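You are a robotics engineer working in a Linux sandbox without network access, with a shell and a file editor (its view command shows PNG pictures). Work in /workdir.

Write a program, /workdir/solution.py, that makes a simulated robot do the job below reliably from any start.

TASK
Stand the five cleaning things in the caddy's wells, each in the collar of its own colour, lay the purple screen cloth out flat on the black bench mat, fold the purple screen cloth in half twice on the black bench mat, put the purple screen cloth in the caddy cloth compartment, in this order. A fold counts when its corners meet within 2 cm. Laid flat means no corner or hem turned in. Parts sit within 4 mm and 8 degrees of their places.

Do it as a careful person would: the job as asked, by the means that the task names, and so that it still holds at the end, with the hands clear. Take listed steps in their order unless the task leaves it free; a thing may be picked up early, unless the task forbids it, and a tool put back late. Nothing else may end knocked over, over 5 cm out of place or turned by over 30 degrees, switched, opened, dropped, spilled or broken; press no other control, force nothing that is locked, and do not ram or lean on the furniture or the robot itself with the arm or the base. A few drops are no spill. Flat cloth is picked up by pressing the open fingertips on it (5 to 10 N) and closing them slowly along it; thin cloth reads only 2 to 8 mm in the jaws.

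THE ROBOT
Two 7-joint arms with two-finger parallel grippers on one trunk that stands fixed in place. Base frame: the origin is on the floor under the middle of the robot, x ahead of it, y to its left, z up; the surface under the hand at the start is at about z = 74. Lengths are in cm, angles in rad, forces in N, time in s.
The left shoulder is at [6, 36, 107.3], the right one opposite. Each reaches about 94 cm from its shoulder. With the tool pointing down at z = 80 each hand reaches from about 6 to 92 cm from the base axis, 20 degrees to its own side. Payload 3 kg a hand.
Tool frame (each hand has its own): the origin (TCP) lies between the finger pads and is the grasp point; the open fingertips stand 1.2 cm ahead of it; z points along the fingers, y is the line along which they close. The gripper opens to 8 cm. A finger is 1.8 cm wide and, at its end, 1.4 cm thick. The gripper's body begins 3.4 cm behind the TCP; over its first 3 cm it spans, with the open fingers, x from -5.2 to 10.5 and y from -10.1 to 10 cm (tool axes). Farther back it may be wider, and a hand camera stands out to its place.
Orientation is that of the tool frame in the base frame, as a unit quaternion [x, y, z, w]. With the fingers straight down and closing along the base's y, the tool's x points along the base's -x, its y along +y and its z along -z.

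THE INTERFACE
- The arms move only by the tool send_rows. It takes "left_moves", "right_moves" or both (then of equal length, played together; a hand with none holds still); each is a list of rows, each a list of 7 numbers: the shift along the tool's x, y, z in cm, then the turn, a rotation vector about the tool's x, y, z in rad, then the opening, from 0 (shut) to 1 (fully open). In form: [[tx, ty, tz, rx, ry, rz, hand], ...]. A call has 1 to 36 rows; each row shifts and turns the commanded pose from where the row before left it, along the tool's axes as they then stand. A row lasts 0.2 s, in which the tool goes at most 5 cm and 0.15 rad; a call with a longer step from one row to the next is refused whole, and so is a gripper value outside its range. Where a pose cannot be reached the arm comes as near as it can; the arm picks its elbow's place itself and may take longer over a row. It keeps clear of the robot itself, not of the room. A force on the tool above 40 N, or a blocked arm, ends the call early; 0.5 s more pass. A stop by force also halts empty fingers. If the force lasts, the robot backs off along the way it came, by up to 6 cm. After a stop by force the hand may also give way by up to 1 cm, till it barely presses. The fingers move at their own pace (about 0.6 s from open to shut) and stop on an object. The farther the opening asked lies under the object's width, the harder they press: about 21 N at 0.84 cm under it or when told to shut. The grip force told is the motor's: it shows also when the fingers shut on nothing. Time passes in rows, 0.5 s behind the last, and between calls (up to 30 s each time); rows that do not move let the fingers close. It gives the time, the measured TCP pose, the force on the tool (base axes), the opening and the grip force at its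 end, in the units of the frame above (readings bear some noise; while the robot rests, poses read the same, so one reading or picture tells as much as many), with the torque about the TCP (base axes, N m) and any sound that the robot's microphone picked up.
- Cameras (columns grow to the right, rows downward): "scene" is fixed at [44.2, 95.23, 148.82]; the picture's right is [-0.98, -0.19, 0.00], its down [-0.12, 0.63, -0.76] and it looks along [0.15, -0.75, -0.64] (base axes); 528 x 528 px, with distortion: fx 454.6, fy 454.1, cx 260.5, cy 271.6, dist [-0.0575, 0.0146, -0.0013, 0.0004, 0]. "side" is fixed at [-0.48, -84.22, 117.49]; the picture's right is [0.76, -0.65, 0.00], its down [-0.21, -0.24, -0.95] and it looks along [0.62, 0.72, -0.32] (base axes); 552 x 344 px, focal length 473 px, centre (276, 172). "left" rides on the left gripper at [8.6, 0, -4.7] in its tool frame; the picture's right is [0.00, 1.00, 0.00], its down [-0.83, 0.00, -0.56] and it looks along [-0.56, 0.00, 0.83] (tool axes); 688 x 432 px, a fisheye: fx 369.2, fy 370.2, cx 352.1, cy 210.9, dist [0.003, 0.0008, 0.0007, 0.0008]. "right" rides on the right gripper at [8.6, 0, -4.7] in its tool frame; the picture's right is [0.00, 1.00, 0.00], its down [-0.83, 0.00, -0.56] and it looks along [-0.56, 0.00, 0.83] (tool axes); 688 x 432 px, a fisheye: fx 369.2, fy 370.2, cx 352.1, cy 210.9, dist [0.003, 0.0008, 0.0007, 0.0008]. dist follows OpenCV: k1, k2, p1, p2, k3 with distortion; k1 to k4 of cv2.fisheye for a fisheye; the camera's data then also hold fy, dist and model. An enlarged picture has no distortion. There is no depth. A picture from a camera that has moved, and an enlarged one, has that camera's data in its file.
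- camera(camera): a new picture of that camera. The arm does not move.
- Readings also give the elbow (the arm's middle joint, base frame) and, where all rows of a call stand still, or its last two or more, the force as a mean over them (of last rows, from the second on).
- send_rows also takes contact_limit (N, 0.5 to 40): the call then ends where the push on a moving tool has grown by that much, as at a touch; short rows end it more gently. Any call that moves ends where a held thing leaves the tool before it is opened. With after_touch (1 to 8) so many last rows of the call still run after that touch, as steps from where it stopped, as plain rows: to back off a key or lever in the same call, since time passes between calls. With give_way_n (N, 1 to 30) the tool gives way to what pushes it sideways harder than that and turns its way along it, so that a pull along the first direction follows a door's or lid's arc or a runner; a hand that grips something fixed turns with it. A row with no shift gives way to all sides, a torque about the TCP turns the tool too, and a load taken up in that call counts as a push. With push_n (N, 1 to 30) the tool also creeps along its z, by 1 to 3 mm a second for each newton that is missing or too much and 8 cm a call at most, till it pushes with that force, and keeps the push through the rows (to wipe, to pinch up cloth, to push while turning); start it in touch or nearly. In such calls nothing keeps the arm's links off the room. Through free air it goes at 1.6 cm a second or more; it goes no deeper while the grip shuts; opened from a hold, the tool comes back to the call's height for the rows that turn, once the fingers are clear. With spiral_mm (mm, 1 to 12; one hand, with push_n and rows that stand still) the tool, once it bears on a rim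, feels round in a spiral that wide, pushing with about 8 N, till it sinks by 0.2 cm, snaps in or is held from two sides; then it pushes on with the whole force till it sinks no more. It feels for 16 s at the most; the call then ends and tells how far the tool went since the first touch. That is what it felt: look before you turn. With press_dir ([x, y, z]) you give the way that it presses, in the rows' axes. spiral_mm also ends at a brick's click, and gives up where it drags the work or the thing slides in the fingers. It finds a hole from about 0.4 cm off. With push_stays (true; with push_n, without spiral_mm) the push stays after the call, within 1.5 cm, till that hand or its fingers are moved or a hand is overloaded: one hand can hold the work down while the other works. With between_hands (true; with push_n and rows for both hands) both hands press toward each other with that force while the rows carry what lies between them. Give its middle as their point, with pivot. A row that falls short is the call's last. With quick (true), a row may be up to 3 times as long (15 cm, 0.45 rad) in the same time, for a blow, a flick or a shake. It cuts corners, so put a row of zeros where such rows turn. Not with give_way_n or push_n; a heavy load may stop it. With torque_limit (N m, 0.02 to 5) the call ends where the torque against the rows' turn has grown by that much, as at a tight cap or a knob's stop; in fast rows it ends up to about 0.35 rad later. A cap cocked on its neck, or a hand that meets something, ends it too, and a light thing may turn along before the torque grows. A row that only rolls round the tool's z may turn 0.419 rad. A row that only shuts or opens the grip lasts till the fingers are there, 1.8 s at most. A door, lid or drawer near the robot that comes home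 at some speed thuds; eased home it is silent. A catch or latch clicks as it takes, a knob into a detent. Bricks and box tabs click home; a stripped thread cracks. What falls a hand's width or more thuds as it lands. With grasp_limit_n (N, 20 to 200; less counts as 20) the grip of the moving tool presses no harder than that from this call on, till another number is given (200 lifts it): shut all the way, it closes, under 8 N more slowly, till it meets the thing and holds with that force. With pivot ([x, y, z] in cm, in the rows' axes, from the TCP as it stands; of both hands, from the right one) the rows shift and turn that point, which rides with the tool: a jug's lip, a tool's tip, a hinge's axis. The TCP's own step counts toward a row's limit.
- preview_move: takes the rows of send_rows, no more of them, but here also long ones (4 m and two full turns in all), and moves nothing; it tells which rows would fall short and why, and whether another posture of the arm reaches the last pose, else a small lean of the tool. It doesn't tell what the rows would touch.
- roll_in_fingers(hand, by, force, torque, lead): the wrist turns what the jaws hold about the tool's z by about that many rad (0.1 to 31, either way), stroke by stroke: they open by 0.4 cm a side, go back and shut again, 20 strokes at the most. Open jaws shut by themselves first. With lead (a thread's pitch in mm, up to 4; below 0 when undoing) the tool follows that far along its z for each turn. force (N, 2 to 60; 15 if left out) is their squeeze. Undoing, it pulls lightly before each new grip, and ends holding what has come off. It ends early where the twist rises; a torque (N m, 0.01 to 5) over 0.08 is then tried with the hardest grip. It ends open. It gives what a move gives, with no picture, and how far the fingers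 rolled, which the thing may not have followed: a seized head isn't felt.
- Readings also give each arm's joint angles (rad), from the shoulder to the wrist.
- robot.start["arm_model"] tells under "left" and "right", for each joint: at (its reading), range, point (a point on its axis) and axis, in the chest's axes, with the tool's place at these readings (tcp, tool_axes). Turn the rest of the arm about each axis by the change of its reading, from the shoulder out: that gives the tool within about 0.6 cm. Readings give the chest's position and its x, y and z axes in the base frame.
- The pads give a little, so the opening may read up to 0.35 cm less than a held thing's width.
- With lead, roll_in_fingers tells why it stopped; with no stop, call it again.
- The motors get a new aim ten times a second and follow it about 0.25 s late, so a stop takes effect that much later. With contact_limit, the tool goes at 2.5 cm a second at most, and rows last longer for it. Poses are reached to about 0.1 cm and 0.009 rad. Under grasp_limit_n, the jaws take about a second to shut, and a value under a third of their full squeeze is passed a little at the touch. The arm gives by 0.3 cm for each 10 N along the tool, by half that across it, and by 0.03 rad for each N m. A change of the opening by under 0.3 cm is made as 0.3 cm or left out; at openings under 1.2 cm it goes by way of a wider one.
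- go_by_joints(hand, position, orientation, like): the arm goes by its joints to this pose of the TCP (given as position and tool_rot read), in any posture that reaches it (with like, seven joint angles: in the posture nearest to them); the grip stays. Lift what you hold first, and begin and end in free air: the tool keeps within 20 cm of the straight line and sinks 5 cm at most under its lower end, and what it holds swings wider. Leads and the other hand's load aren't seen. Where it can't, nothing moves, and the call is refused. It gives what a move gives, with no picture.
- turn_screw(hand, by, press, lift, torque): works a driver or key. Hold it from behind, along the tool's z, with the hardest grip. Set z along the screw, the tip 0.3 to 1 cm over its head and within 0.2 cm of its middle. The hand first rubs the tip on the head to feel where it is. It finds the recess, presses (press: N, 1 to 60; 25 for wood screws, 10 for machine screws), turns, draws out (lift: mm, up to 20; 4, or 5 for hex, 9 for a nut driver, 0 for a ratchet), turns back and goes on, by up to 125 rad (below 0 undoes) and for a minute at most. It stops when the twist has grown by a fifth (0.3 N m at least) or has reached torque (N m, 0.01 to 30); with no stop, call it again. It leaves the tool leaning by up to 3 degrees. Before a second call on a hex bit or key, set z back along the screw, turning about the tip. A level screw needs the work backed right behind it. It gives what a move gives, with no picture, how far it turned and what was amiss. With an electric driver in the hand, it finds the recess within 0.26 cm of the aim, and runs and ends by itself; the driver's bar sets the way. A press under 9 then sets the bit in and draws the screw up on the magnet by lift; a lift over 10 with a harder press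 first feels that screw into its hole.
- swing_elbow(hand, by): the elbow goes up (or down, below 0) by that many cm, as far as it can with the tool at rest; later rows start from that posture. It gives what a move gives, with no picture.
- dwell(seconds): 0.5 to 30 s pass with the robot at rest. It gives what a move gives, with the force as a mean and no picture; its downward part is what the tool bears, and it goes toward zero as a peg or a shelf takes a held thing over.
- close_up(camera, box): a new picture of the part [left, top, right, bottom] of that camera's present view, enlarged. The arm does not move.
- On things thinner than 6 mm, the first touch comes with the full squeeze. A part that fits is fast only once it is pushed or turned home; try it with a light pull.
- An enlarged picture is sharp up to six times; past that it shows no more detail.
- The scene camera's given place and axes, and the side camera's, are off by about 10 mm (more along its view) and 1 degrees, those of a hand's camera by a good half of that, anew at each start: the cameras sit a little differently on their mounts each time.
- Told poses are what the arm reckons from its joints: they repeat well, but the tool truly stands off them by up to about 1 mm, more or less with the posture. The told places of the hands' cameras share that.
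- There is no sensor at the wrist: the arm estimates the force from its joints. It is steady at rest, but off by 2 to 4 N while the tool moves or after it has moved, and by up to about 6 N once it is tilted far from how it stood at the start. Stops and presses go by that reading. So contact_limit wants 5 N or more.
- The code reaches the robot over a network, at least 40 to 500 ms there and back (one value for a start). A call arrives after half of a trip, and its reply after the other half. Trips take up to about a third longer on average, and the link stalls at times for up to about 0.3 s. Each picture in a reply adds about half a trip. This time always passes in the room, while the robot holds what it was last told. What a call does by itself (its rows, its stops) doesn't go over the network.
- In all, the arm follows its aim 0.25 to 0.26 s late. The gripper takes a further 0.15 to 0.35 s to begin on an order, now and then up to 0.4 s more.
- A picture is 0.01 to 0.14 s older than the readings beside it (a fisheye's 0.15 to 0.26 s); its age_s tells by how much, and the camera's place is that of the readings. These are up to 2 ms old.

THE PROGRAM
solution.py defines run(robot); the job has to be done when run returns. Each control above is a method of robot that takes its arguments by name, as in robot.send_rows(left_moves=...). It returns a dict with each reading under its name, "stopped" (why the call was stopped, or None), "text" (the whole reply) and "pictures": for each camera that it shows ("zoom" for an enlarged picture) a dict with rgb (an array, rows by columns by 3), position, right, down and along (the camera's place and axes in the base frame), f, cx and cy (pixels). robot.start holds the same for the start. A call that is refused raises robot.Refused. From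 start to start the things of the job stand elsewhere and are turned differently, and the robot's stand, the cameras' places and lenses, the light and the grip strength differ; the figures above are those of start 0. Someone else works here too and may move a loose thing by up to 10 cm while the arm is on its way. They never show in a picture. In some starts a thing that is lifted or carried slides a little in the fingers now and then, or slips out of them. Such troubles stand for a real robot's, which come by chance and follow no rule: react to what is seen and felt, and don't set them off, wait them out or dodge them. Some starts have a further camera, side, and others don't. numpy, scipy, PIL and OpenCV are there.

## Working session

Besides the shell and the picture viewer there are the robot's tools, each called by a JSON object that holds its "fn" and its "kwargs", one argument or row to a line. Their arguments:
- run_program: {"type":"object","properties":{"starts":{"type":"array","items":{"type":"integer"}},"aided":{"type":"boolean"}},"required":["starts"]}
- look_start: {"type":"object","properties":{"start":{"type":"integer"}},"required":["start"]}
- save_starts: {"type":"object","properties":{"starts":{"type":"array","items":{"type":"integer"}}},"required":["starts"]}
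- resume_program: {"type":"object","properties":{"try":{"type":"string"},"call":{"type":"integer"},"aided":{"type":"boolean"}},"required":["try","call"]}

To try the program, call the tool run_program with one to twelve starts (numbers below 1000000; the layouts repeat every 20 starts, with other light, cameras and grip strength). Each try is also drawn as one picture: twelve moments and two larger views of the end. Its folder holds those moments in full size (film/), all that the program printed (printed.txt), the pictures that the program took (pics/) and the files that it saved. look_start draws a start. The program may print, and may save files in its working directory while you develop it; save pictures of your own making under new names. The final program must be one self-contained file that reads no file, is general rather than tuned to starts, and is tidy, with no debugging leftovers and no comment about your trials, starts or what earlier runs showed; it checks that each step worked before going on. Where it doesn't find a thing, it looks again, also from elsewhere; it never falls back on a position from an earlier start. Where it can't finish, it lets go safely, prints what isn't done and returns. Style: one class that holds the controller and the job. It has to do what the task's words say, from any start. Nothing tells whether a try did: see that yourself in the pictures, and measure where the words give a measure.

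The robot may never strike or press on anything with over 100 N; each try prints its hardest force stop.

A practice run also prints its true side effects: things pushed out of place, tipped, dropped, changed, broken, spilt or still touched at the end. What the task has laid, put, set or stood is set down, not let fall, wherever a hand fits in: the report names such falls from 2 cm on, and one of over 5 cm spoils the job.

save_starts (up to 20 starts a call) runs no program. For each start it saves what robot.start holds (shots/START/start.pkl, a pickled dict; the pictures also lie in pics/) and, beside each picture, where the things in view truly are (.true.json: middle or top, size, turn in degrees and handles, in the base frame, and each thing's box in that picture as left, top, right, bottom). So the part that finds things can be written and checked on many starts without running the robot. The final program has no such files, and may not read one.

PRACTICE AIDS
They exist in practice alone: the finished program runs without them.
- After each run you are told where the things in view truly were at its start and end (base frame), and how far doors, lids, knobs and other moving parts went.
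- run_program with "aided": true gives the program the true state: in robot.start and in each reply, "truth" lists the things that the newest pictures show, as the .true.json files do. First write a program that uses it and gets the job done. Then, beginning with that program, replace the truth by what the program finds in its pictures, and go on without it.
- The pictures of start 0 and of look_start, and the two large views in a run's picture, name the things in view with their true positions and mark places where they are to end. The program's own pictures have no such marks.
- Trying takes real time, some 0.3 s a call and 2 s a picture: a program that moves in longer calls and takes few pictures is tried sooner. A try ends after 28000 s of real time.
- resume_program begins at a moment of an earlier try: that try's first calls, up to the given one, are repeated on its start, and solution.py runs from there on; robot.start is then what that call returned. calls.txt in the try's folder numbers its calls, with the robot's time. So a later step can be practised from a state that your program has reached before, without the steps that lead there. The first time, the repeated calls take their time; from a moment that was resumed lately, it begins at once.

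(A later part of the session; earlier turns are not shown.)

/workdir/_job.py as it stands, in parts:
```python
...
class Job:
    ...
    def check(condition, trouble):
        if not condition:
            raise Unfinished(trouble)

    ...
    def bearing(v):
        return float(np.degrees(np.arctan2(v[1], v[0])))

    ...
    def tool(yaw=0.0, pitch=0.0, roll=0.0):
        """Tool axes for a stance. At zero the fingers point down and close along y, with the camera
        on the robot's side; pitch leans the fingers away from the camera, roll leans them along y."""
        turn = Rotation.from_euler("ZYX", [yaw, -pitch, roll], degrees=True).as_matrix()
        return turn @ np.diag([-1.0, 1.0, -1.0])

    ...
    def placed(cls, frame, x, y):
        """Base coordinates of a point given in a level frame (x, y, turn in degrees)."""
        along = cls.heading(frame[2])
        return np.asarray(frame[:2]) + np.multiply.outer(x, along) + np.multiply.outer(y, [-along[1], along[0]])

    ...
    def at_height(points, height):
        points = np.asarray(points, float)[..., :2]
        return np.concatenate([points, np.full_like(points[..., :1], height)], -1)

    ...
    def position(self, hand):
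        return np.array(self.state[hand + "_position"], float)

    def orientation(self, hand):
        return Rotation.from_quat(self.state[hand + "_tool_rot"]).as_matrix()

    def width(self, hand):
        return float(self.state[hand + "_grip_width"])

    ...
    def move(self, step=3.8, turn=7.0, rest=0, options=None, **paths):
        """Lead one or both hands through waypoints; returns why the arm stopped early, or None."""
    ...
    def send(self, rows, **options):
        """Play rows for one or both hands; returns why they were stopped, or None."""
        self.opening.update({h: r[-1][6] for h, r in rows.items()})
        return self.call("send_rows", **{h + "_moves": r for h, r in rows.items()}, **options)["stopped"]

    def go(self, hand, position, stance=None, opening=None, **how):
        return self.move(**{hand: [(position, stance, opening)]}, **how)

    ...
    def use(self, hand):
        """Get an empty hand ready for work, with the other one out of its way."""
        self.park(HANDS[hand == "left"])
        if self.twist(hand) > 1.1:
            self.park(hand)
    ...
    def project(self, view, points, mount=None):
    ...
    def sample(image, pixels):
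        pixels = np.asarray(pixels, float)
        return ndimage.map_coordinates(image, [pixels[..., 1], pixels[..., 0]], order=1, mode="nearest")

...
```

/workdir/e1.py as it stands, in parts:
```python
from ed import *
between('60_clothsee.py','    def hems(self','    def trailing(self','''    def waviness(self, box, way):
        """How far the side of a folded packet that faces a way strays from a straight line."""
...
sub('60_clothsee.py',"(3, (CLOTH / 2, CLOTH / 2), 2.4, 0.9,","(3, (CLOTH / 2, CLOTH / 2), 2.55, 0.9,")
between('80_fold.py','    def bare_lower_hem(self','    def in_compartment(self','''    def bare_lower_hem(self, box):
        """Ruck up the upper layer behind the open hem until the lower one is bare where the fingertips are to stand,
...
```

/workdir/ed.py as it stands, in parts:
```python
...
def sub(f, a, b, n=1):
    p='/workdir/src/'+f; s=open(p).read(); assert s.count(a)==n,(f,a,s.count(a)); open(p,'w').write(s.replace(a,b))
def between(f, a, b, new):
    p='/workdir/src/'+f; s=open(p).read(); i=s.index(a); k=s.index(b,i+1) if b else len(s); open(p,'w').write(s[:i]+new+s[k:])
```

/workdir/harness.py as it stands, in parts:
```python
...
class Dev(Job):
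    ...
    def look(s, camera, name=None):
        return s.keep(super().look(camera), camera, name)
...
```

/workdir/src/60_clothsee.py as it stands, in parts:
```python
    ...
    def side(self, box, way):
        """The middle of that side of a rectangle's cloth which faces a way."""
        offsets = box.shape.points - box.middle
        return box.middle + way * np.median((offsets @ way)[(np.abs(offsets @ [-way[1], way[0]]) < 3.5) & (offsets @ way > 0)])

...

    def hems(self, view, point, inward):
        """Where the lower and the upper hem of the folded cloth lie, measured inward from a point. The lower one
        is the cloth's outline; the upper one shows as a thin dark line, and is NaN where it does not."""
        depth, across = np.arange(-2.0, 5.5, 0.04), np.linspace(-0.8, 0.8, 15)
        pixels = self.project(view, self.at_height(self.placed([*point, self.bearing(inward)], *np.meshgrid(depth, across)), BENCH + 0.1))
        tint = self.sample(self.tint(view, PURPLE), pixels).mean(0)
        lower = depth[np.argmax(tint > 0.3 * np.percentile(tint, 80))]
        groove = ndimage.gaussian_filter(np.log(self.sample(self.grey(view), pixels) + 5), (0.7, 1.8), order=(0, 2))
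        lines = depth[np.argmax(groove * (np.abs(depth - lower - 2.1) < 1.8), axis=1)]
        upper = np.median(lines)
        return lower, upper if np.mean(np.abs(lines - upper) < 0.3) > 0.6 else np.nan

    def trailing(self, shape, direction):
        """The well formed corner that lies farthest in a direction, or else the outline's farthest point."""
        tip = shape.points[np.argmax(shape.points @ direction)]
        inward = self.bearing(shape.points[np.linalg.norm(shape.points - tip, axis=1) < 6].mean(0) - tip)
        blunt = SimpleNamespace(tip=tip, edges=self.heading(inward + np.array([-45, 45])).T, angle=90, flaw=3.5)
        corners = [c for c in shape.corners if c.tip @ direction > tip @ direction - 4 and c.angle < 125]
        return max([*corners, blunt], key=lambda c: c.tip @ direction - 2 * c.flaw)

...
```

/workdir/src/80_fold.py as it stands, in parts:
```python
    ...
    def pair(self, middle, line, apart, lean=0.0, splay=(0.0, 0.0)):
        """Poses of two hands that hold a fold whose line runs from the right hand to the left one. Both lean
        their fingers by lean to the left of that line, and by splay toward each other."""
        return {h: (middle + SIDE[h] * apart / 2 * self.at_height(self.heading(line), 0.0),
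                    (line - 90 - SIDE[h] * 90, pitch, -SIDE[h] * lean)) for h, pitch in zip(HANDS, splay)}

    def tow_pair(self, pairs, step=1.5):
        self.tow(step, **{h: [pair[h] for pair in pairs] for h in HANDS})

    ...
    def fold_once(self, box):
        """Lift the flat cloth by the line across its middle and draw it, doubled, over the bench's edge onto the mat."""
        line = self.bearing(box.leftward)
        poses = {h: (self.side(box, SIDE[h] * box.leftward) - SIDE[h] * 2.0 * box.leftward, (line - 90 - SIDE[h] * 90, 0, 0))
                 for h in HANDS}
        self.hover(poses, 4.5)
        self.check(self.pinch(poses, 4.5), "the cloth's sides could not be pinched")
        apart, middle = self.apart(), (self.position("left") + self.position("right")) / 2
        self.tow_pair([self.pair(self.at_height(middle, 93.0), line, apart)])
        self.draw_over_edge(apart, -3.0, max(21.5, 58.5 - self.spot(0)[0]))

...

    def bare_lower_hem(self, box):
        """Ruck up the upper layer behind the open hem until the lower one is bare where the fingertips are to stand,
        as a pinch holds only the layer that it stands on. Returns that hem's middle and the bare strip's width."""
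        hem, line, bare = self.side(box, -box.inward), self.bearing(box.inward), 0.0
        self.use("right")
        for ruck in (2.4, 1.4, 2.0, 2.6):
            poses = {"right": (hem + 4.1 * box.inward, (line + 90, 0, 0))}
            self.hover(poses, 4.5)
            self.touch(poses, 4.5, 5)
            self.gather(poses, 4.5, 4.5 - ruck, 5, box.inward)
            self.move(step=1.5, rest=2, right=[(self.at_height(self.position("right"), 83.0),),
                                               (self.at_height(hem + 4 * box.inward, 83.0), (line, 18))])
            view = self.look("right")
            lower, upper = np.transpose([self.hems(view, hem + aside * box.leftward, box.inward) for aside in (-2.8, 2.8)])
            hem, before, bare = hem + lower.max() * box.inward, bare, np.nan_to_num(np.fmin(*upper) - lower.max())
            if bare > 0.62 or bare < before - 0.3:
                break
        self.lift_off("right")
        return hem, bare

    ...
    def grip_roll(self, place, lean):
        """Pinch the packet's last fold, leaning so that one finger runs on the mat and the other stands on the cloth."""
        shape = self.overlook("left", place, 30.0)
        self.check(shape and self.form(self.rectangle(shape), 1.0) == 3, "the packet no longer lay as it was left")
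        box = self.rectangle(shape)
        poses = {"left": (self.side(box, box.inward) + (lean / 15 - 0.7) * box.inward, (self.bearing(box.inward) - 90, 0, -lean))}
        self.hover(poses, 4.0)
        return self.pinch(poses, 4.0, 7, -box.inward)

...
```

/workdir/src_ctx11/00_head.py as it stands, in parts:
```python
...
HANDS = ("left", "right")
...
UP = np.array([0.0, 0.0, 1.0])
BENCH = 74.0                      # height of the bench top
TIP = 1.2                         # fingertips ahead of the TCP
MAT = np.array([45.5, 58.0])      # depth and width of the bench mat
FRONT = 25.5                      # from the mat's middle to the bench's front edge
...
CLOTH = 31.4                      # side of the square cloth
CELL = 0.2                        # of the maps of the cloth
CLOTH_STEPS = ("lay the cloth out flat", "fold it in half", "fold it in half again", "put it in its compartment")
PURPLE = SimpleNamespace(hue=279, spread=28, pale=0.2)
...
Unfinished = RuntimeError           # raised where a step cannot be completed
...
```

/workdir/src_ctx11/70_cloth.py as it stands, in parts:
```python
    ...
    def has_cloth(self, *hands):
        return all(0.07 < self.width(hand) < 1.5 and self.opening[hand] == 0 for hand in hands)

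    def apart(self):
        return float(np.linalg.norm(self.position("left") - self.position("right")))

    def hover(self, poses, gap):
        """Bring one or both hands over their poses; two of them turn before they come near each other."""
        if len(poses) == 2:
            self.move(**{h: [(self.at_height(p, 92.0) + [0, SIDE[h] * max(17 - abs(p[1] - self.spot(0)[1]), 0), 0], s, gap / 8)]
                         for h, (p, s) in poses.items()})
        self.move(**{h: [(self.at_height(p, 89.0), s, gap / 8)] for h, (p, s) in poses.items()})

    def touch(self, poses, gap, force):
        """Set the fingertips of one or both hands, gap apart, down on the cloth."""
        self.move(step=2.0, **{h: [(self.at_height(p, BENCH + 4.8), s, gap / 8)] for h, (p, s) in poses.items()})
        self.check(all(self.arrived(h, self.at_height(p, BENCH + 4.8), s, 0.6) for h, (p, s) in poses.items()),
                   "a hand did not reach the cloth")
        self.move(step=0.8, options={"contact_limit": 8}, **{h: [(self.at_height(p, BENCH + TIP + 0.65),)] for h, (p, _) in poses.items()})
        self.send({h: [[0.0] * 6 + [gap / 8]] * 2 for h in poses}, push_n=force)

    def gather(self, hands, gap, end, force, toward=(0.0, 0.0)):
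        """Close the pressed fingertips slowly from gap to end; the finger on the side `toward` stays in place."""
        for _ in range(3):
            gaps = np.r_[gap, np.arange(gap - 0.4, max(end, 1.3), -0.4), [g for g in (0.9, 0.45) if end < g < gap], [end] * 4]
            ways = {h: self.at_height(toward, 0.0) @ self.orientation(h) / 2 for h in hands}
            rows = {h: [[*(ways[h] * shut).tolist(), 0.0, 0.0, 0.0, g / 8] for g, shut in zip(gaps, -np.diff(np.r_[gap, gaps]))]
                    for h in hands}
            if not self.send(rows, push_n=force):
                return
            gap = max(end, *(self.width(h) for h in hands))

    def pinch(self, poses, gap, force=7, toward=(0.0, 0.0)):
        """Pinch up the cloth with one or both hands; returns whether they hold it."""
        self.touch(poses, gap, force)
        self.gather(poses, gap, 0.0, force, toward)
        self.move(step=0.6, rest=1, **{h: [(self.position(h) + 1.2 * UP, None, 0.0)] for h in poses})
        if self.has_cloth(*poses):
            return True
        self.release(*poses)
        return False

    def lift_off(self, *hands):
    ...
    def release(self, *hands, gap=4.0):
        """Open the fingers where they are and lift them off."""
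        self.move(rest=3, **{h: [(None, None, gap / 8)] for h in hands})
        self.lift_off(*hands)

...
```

View /workdir/v/a.png

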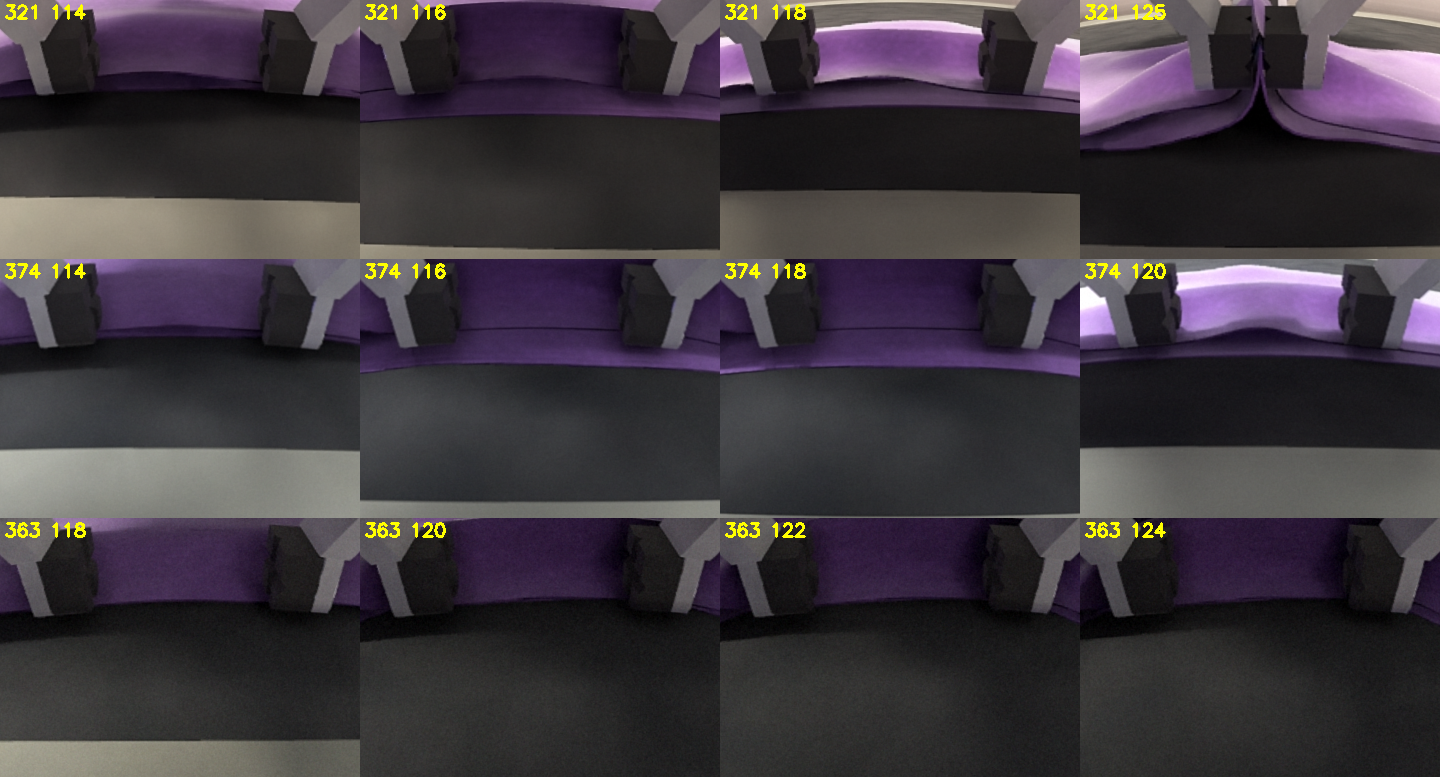

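```bash
cd /workdir && cp -r src src_ctx13 && python3 - <<'E'
from ed import *
between('80_fold.py','    def bare_lower_hem(self, box):','        apart, middle = self.apart(), (self.position("left") + self.position("right")) / 2\n        self.tow_pair([self.pair(self.at_height(middle, 93.0), turned','''    def push_back(self, hem, inward, force):
        """Push the upper layer back from the open hem with the pressed fingertips, until their heels are over the
        lower layer. Where that one comes along, both are slid back and False is returned."""
        start, depths = self.position("right"), []
        for _ in range(4):
            heel = self.position("right") + self.orientation("right") @ HEEL
            depths.append((self.hem_depth(self.look("right"), hem, inward), (heel[:2] - hem) @ inward))
            missing, moved = depths[-1][0] + 0.5 - depths[-1][1], np.subtract(depths[-1], depths[0])
            if missing < 0.15:
                return True
            if len(depths) > 3 or moved[0] > 0.75 * moved[1] + 0.1:
                break
            goal = self.position("right") + min(missing, 1.6) * self.at_height(inward, 0.0)
            self.move(step=0.3, rest=1, options={"push_n": force}, right=[(None,), (goal,)])
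        self.go("right", self.at_height(start, self.position("right")[2]), step=0.3, rest=1, options={"push_n": force})
        self.go("right", self.position("right") + 3 * UP, step=1.0)
        return False

    def stand_on_lower_layer(self, box):
        """Rock the right hand's fingertips onto the lower hem of the folded cloth, as a pinch holds only the layer
        that it stands on; the upper one then rides on it."""
        hem, line = self.side(box, -box.inward), self.bearing(box.inward)
        self.use("right")
        self.hover({"right": (hem, (line, -2.5, 0))}, 4.5)
        for depth, force in ((0.05, 5), (0.4, 3.5), (0.9, 4)):
            self.touch({"right": (hem + depth * box.inward, (line, -2.5, 0))}, 4.5, force)
            if self.push_back(hem, box.inward, force):
                heel = self.position("right") + self.orientation("right") @ HEEL
                self.move(turn=3.0, rest=2, options={"push_n": 5},
                          right=[(heel - self.tool(line, pitch) @ HEEL, (line, pitch, 0)) for pitch in (6, 12, 18)])
                return
        raise Unfinished("the lower layer could not be bared")

    def fold_again(self, box):
        """Lift the folded strip by the line across its middle and draw it, doubled again, onto the mat."""
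        line = self.bearing(box.inward)
        self.stand_on_lower_layer(box)
        crease = {"left": (self.side(box, box.inward) - 1.3 * box.inward, (line - 180, 10, 0))}
        self.hover(crease, 4.5)
        self.touch(crease, 4.5, 7)
        self.check(self.nip(HANDS, 4.5), "the folded cloth could not be pinched")
''')
sub('70_cloth.py','''    def pinch(self, poses, gap, force=7, toward=(0.0, 0.0)):
        """Pinch up the cloth with one or both hands; returns whether they hold it."""
        self.touch(poses, gap, force)
        self.gather(poses, gap, 0.0, force, toward)
        self.move(step=0.6, rest=1, **{h: [(self.position(h) + 1.2 * UP, None, 0.0)] for h in poses})
        if self.has_cloth(*poses):
            return True
        self.release(*poses)
        return False
''','''    def nip(self, hands, gap, toward=(0.0, 0.0)):
        """Gather the cloth under the pressed fingertips and lift it a little; returns whether the hands hold it."""
        self.gather(hands, gap, toward)
        self.move(step=0.6, rest=1, **{h: [(self.position(h) + 1.3 * UP, None, 0.0)] for h in hands})
        if self.has_cloth(*hands):
            return True
        self.release(*hands)
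        return False

    def pinch(self, poses, gap, toward=(0.0, 0.0)):
        self.touch(poses, gap, PRESS)
        return self.nip(poses, gap, toward)
''')
between('70_cloth.py','    def gather(self, hands, gap, end, force','    def nip(','''    def gather(self, hands, gap, toward):
        """Close the pressed fingertips slowly; the finger on the side `toward` stays in place."""
        for _ in range(3):
            gaps = np.r_[gap, np.arange(gap - 0.4, 1.3, -0.4), [g for g in (0.9, 0.45) if g < gap], [0.0] * 4]
            ways = {h: self.at_height(toward, 0.0) @ self.orientation(h) / 2 for h in hands}
            rows = {h: [[*(ways[h] * shut).tolist(), 0.0, 0.0, 0.0, g / 8] for g, shut in zip(gaps, -np.diff(np.r_[gap, gaps]))]
                    for h in hands}
            if not self.send(rows, push_n=PRESS):
                return
            gap = max(0.0, *(self.width(h) for h in hands))

''')
sub('80_fold.py','self.touch(crease, 4.5, 7)','self.touch(crease, 4.5, PRESS)')
sub('80_fold.py','self.pinch(poses, 4.0, 7, -box.inward)','self.pinch(poses, 4.0, -box.inward)')
between('60_clothsee.py','    def hems(self, view, point, inward):','    def trailing(','''    def hem_depth(self, view, point, inward):
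        """How far inward from a point the cloth begins, seen between the open fingers."""
        depth, across = np.arange(-1.5, 4.5, 0.04), np.linspace(-1.2, 1.2, 15)
        pixels = self.project(view, self.at_height(self.placed([*point, self.bearing(inward)], *np.meshgrid(depth, across)), BENCH + 0.1))
        tint = self.sample(self.tint(view, PURPLE), pixels).mean(0)
        return depth[np.argmax(tint > 0.3 * np.percentile(tint, 80))]

''')
sub('00_head.py','MAT = np.array([45.5','HEEL = np.array([0.9, 0.0, TIP])  # the fingertips\' edge on the camera\'s side, in the tool\'s axes\nMAT = np.array([45.5')
sub('00_head.py','CELL = 0.2 ','PRESS = 7.0                       # with which the fingertips pinch it up\nCELL = 0.2 ')
E
sed -n 25,95p src/80_fold.py; grep -n "pinch(\|gather(\|hems" src/*.py harness.py; cat src/40_things.py | sed -n 1,40p
```

```text
        self.hover(poses, 4.5)
        self.check(self.pinch(poses, 4.5), "the cloth's sides could not be pinched")
        apart, middle = self.apart(), (self.position("left") + self.position("right")) / 2
        self.tow_pair([self.pair(self.at_height(middle, 93.0), line, apart)])
        self.draw_over_edge(apart, -3.0, max(21.5, 58.5 - self.spot(0)[0]))

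    def draw_over_edge(self, apart, start, end, splay=(0.0, 0.0)):
        """Lower a hanging fold before the bench and draw it over the edge onto the mat, from one depth to
        another, so that its own weight keeps both halves smooth."""
        way = ((start, 93.0, 10), (start, 83.0, 12), (5, 77.5, 12), (9, 76.3, 22), (end, 76.0, 22))
        self.tow_pair([self.pair(self.spot(depth, 0, height), self.mat[2] + 90, apart, lean, splay) for depth, height, lean in way])
        self.withdraw()
        self.cloth_place = self.spot(end - 6.5)[:2]

    def push_back(self, hem, inward, force):
        """Push the upper layer back from the open hem with the pressed fingertips, until their heels are over the
        lower layer. Where that one comes along, both are slid back and False is returned."""
        start, depths = self.position("right"), []
        for _ in range(4):
            heel = self.position("right") + self.orientation("right") @ HEEL
            depths.append((self.hem_depth(self.look("right"), hem, inward), (heel[:2] - hem) @ inward))
            missing, moved = depths[-1][0] + 0.5 - depths[-1][1], np.subtract(depths[-1], depths[0])
            if missing < 0.15:
                return True
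            if len(depths) > 3 or moved[0] > 0.75 * moved[1] + 0.1:
                break
            goal = self.position("right") + min(missing, 1.6) * self.at_height(inward, 0.0)
            self.move(step=0.3, rest=1, options={"push_n": force}, right=[(None,), (goal,)])
        self.go("right", self.at_height(start, self.position("right")[2]), step=0.3, rest=1, options={"push_n": force})
        self.go("right", self.position("right") + 3 * UP, step=1.0)
        return False

    def stand_on_lower_layer(self, box):
        """Rock the right hand's fingertips onto the lower hem of the folded cloth, as a pinch holds only the layer
        that it stands on; the upper one then rides on it."""
        hem, line = self.side(box, -box.inward), self.bearing(box.inward)
        self.use("right")
        self.hover({"right": (hem, (line, -2.5, 0))}, 4.5)
        for depth, force in ((0.05, 5), (0.4, 3.5), (0.9, 4)):
            self.touch({"right": (hem + depth * box.inward, (line, -2.5, 0))}, 4.5, force)
            if self.push_back(hem, box.inward, force):
                heel = self.position("right") + self.orientation("right") @ HEEL
                self.move(turn=3.0, rest=2, options={"push_n": 5},
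                          right=[(heel - self.tool(line, pitch) @ HEEL, (line, pitch, 0)) for pitch in (6, 12, 18)])
                return
        raise Unfinished("the lower layer could not be bared")

    def fold_again(self, box):
        """Lift the folded strip by the line across its middle and draw it, doubled again, onto the mat."""
        line = self.bearing(box.inward)
        self.stand_on_lower_layer(box)
        crease = {"left": (self.side(box, box.inward) - 1.3 * box.inward, (line - 180, 10, 0))}
        self.hover(crease, 4.5)
        self.touch(crease, 4.5, PRESS)
        self.check(self.nip(HANDS, 4.5), "the folded cloth could not be pinched")
        apart, middle = self.apart(), (self.position("left") + self.position("right")) / 2
        self.tow_pair([self.pair(self.at_height(middle, 93.0), turned, apart, 0, (10, 15)) for turned in np.linspace(line + 10, 90, 9)])
        self.draw_over_edge(apart, max(-5.5, 27.0 - self.spot(0)[0]), 21.5, (10, 15))
        self.part()

    def in_compartment(self, across, height):
        return self.at_height(self.placed(self.caddy, COMPARTMENT, across), height)

    def grip_roll(self, place, lean):
        """Pinch the packet's last fold, leaning so that one finger runs on the mat and the other stands on the cloth."""
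        shape = self.overlook("left", place, 30.0)
        self.check(shape and self.form(self.rectangle(shape), 1.0) == 3, "the packet no longer lay as it was left")
        box = self.rectangle(shape)
        poses = {"left": (self.side(box, box.inward) + (lean / 15 - 0.7) * box.inward, (self.bearing(box.inward) - 90, 0, -lean))}
        self.hover(poses, 4.0)
        return self.pinch(poses, 4.0, -box.inward)
src/60_clothsee.py:52:        points where the cloth's hems would meet, and how far the outline stays from each of them."""
src/60_clothsee.py:63:            hems = [local[(np.abs(local[:, 1 - k] - 5.5) < 2) & (local[:, k] < size[k] / 2), k] for k in (0, 1)]
src/60_clothsee.py:64:            tips.append(corner + [np.median(hem) if len(hem) else 0.0 for hem in hems] @ ways)
src/60_clothsee.py:92:        """How steeply the cloth's shading changes, as it does at ridges and hems, on a grid along two ways."""
src/60_clothsee.py:99:        """Whether a packet on the mat shows no stray corner at its hems and no ridge that would draw one in."""
src/70_cloth.py:18:        """Whether a corner lies on the bench where a hand, in line with one of its hems, gets both fingertips onto it."""
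src/70_cloth.py:71:    def gather(self, hands, gap, toward):
src/70_cloth.py:84:        self.gather(hands, gap, toward)
src/70_cloth.py:91:    def pinch(self, poses, gap, toward=(0.0, 0.0)):
src/70_cloth.py:104:        """Pinch the cloth at a corner, a little along one of its hems, closing along the other."""
src/70_cloth.py:115:            if self.pinch({hand: self.pose_at(hand, self.at_height(point, BENCH + 2), yaw)}, gap + 0.8 * attempt):
src/70_cloth.py:174:        self.check(self.has_cloth(hand) or self.pinch({hand: pose}, 5.0), "the cloth could not be taken up")
src/80_fold.py:26:        self.check(self.pinch(poses, 4.5), "the cloth's sides could not be pinched")
src/80_fold.py:95:        return self.pinch(poses, 4.0, -box.inward)
harness.py:158:def _hems(s, r, *a):
harness.py:160:traced('hems', _hems)
    # ------------------------------------------------------------------ seeing the five things

    def balanced(self, view):
        return (view.rgb * (self.balance.get(view.camera, np.ones(3)) / 255)).astype(np.float32)

    def coloured(self, view, colour):
        """Mask of the pixels that have this colour."""
        hue, strength, light = cv2.split(cv2.cvtColor(cv2.GaussianBlur(self.balanced(view), (0, 0), 0.9),
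                                                      cv2.COLOR_RGB2HSV))
        mask = (np.abs(self.wrap(hue - colour.hue)) < colour.spread) & (strength > colour.pale)
        return (mask & (strength * light > 0.035)).astype(np.uint8)

    def tint(self, view, colour):
        """How much of this colour each pixel holds; zero for any grey."""
        weights = np.cos(np.radians(colour.hue - np.array([0, 120, 240])))
        return cv2.GaussianBlur(self.balanced(view) @ weights.astype(np.float32), (0, 0), 0.8)

    def outline(self, view, thing, foot, axis, beyond=0.0):
        """Points on the outline of a thing's coloured part as the camera sees it, moved outward by beyond."""
        levels, radii = np.array(thing.shape).T
        eye = self.camera_pose(view)[0] - foot
        eye_level = eye @ axis
        near = self.unit(eye - eye_level * axis)
        distance = max(eye @ near, 1e-3)
        side = np.linspace(0.4, thing.painted - 0.4 - thing.label[1] + thing.label[0], 14)
        side = side + (side > thing.label[0]) * (thing.label[1] - thing.label[0])
        slope = (np.interp(side + 0.05, levels, radii) - np.interp(side - 0.05, levels, radii)) / 0.1
        graze = np.arccos(np.clip((np.interp(side, levels, radii) + slope * (eye_level - side)) / distance, -0.9, 0.9))
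        arc = np.linspace(-0.9, 0.9, 15) * graze[0]
        height = np.concatenate([side, side, np.full(15, thing.heel), np.full(9, thing.painted)])
        angle = np.concatenate([graze, -graze, arc if eye_level > 0 else np.pi + arc, np.linspace(-0.9, 0.9, 9)])
        outward = np.outer(np.cos(angle), near) + np.outer(np.sin(angle), np.cross(axis, near))
        points = foot + np.outer(height, axis) + np.interp(height, levels, radii)[:, None] * outward
        tangent = np.vstack([np.tile(axis, (28, 1)), np.cross(axis, outward[28:])])
        normal = self.unit(np.cross(tangent, points - foot - eye))
        away = np.vstack([outward[:28], 0.3 * outward[28:43] - axis, np.tile(axis, (9, 1))])
        return points + beyond * normal * np.sign(np.sum(normal * away, 1))[:, None]

    def trace(self, view, tint, thing, foot, axis, reach):
        """Where the colour ends near each outline point: pixels, normals (per cm) and whether found."""
```

```bash
cd /workdir && python3 pk.py 62,57,58 STOW
```

```text
(no output)
```

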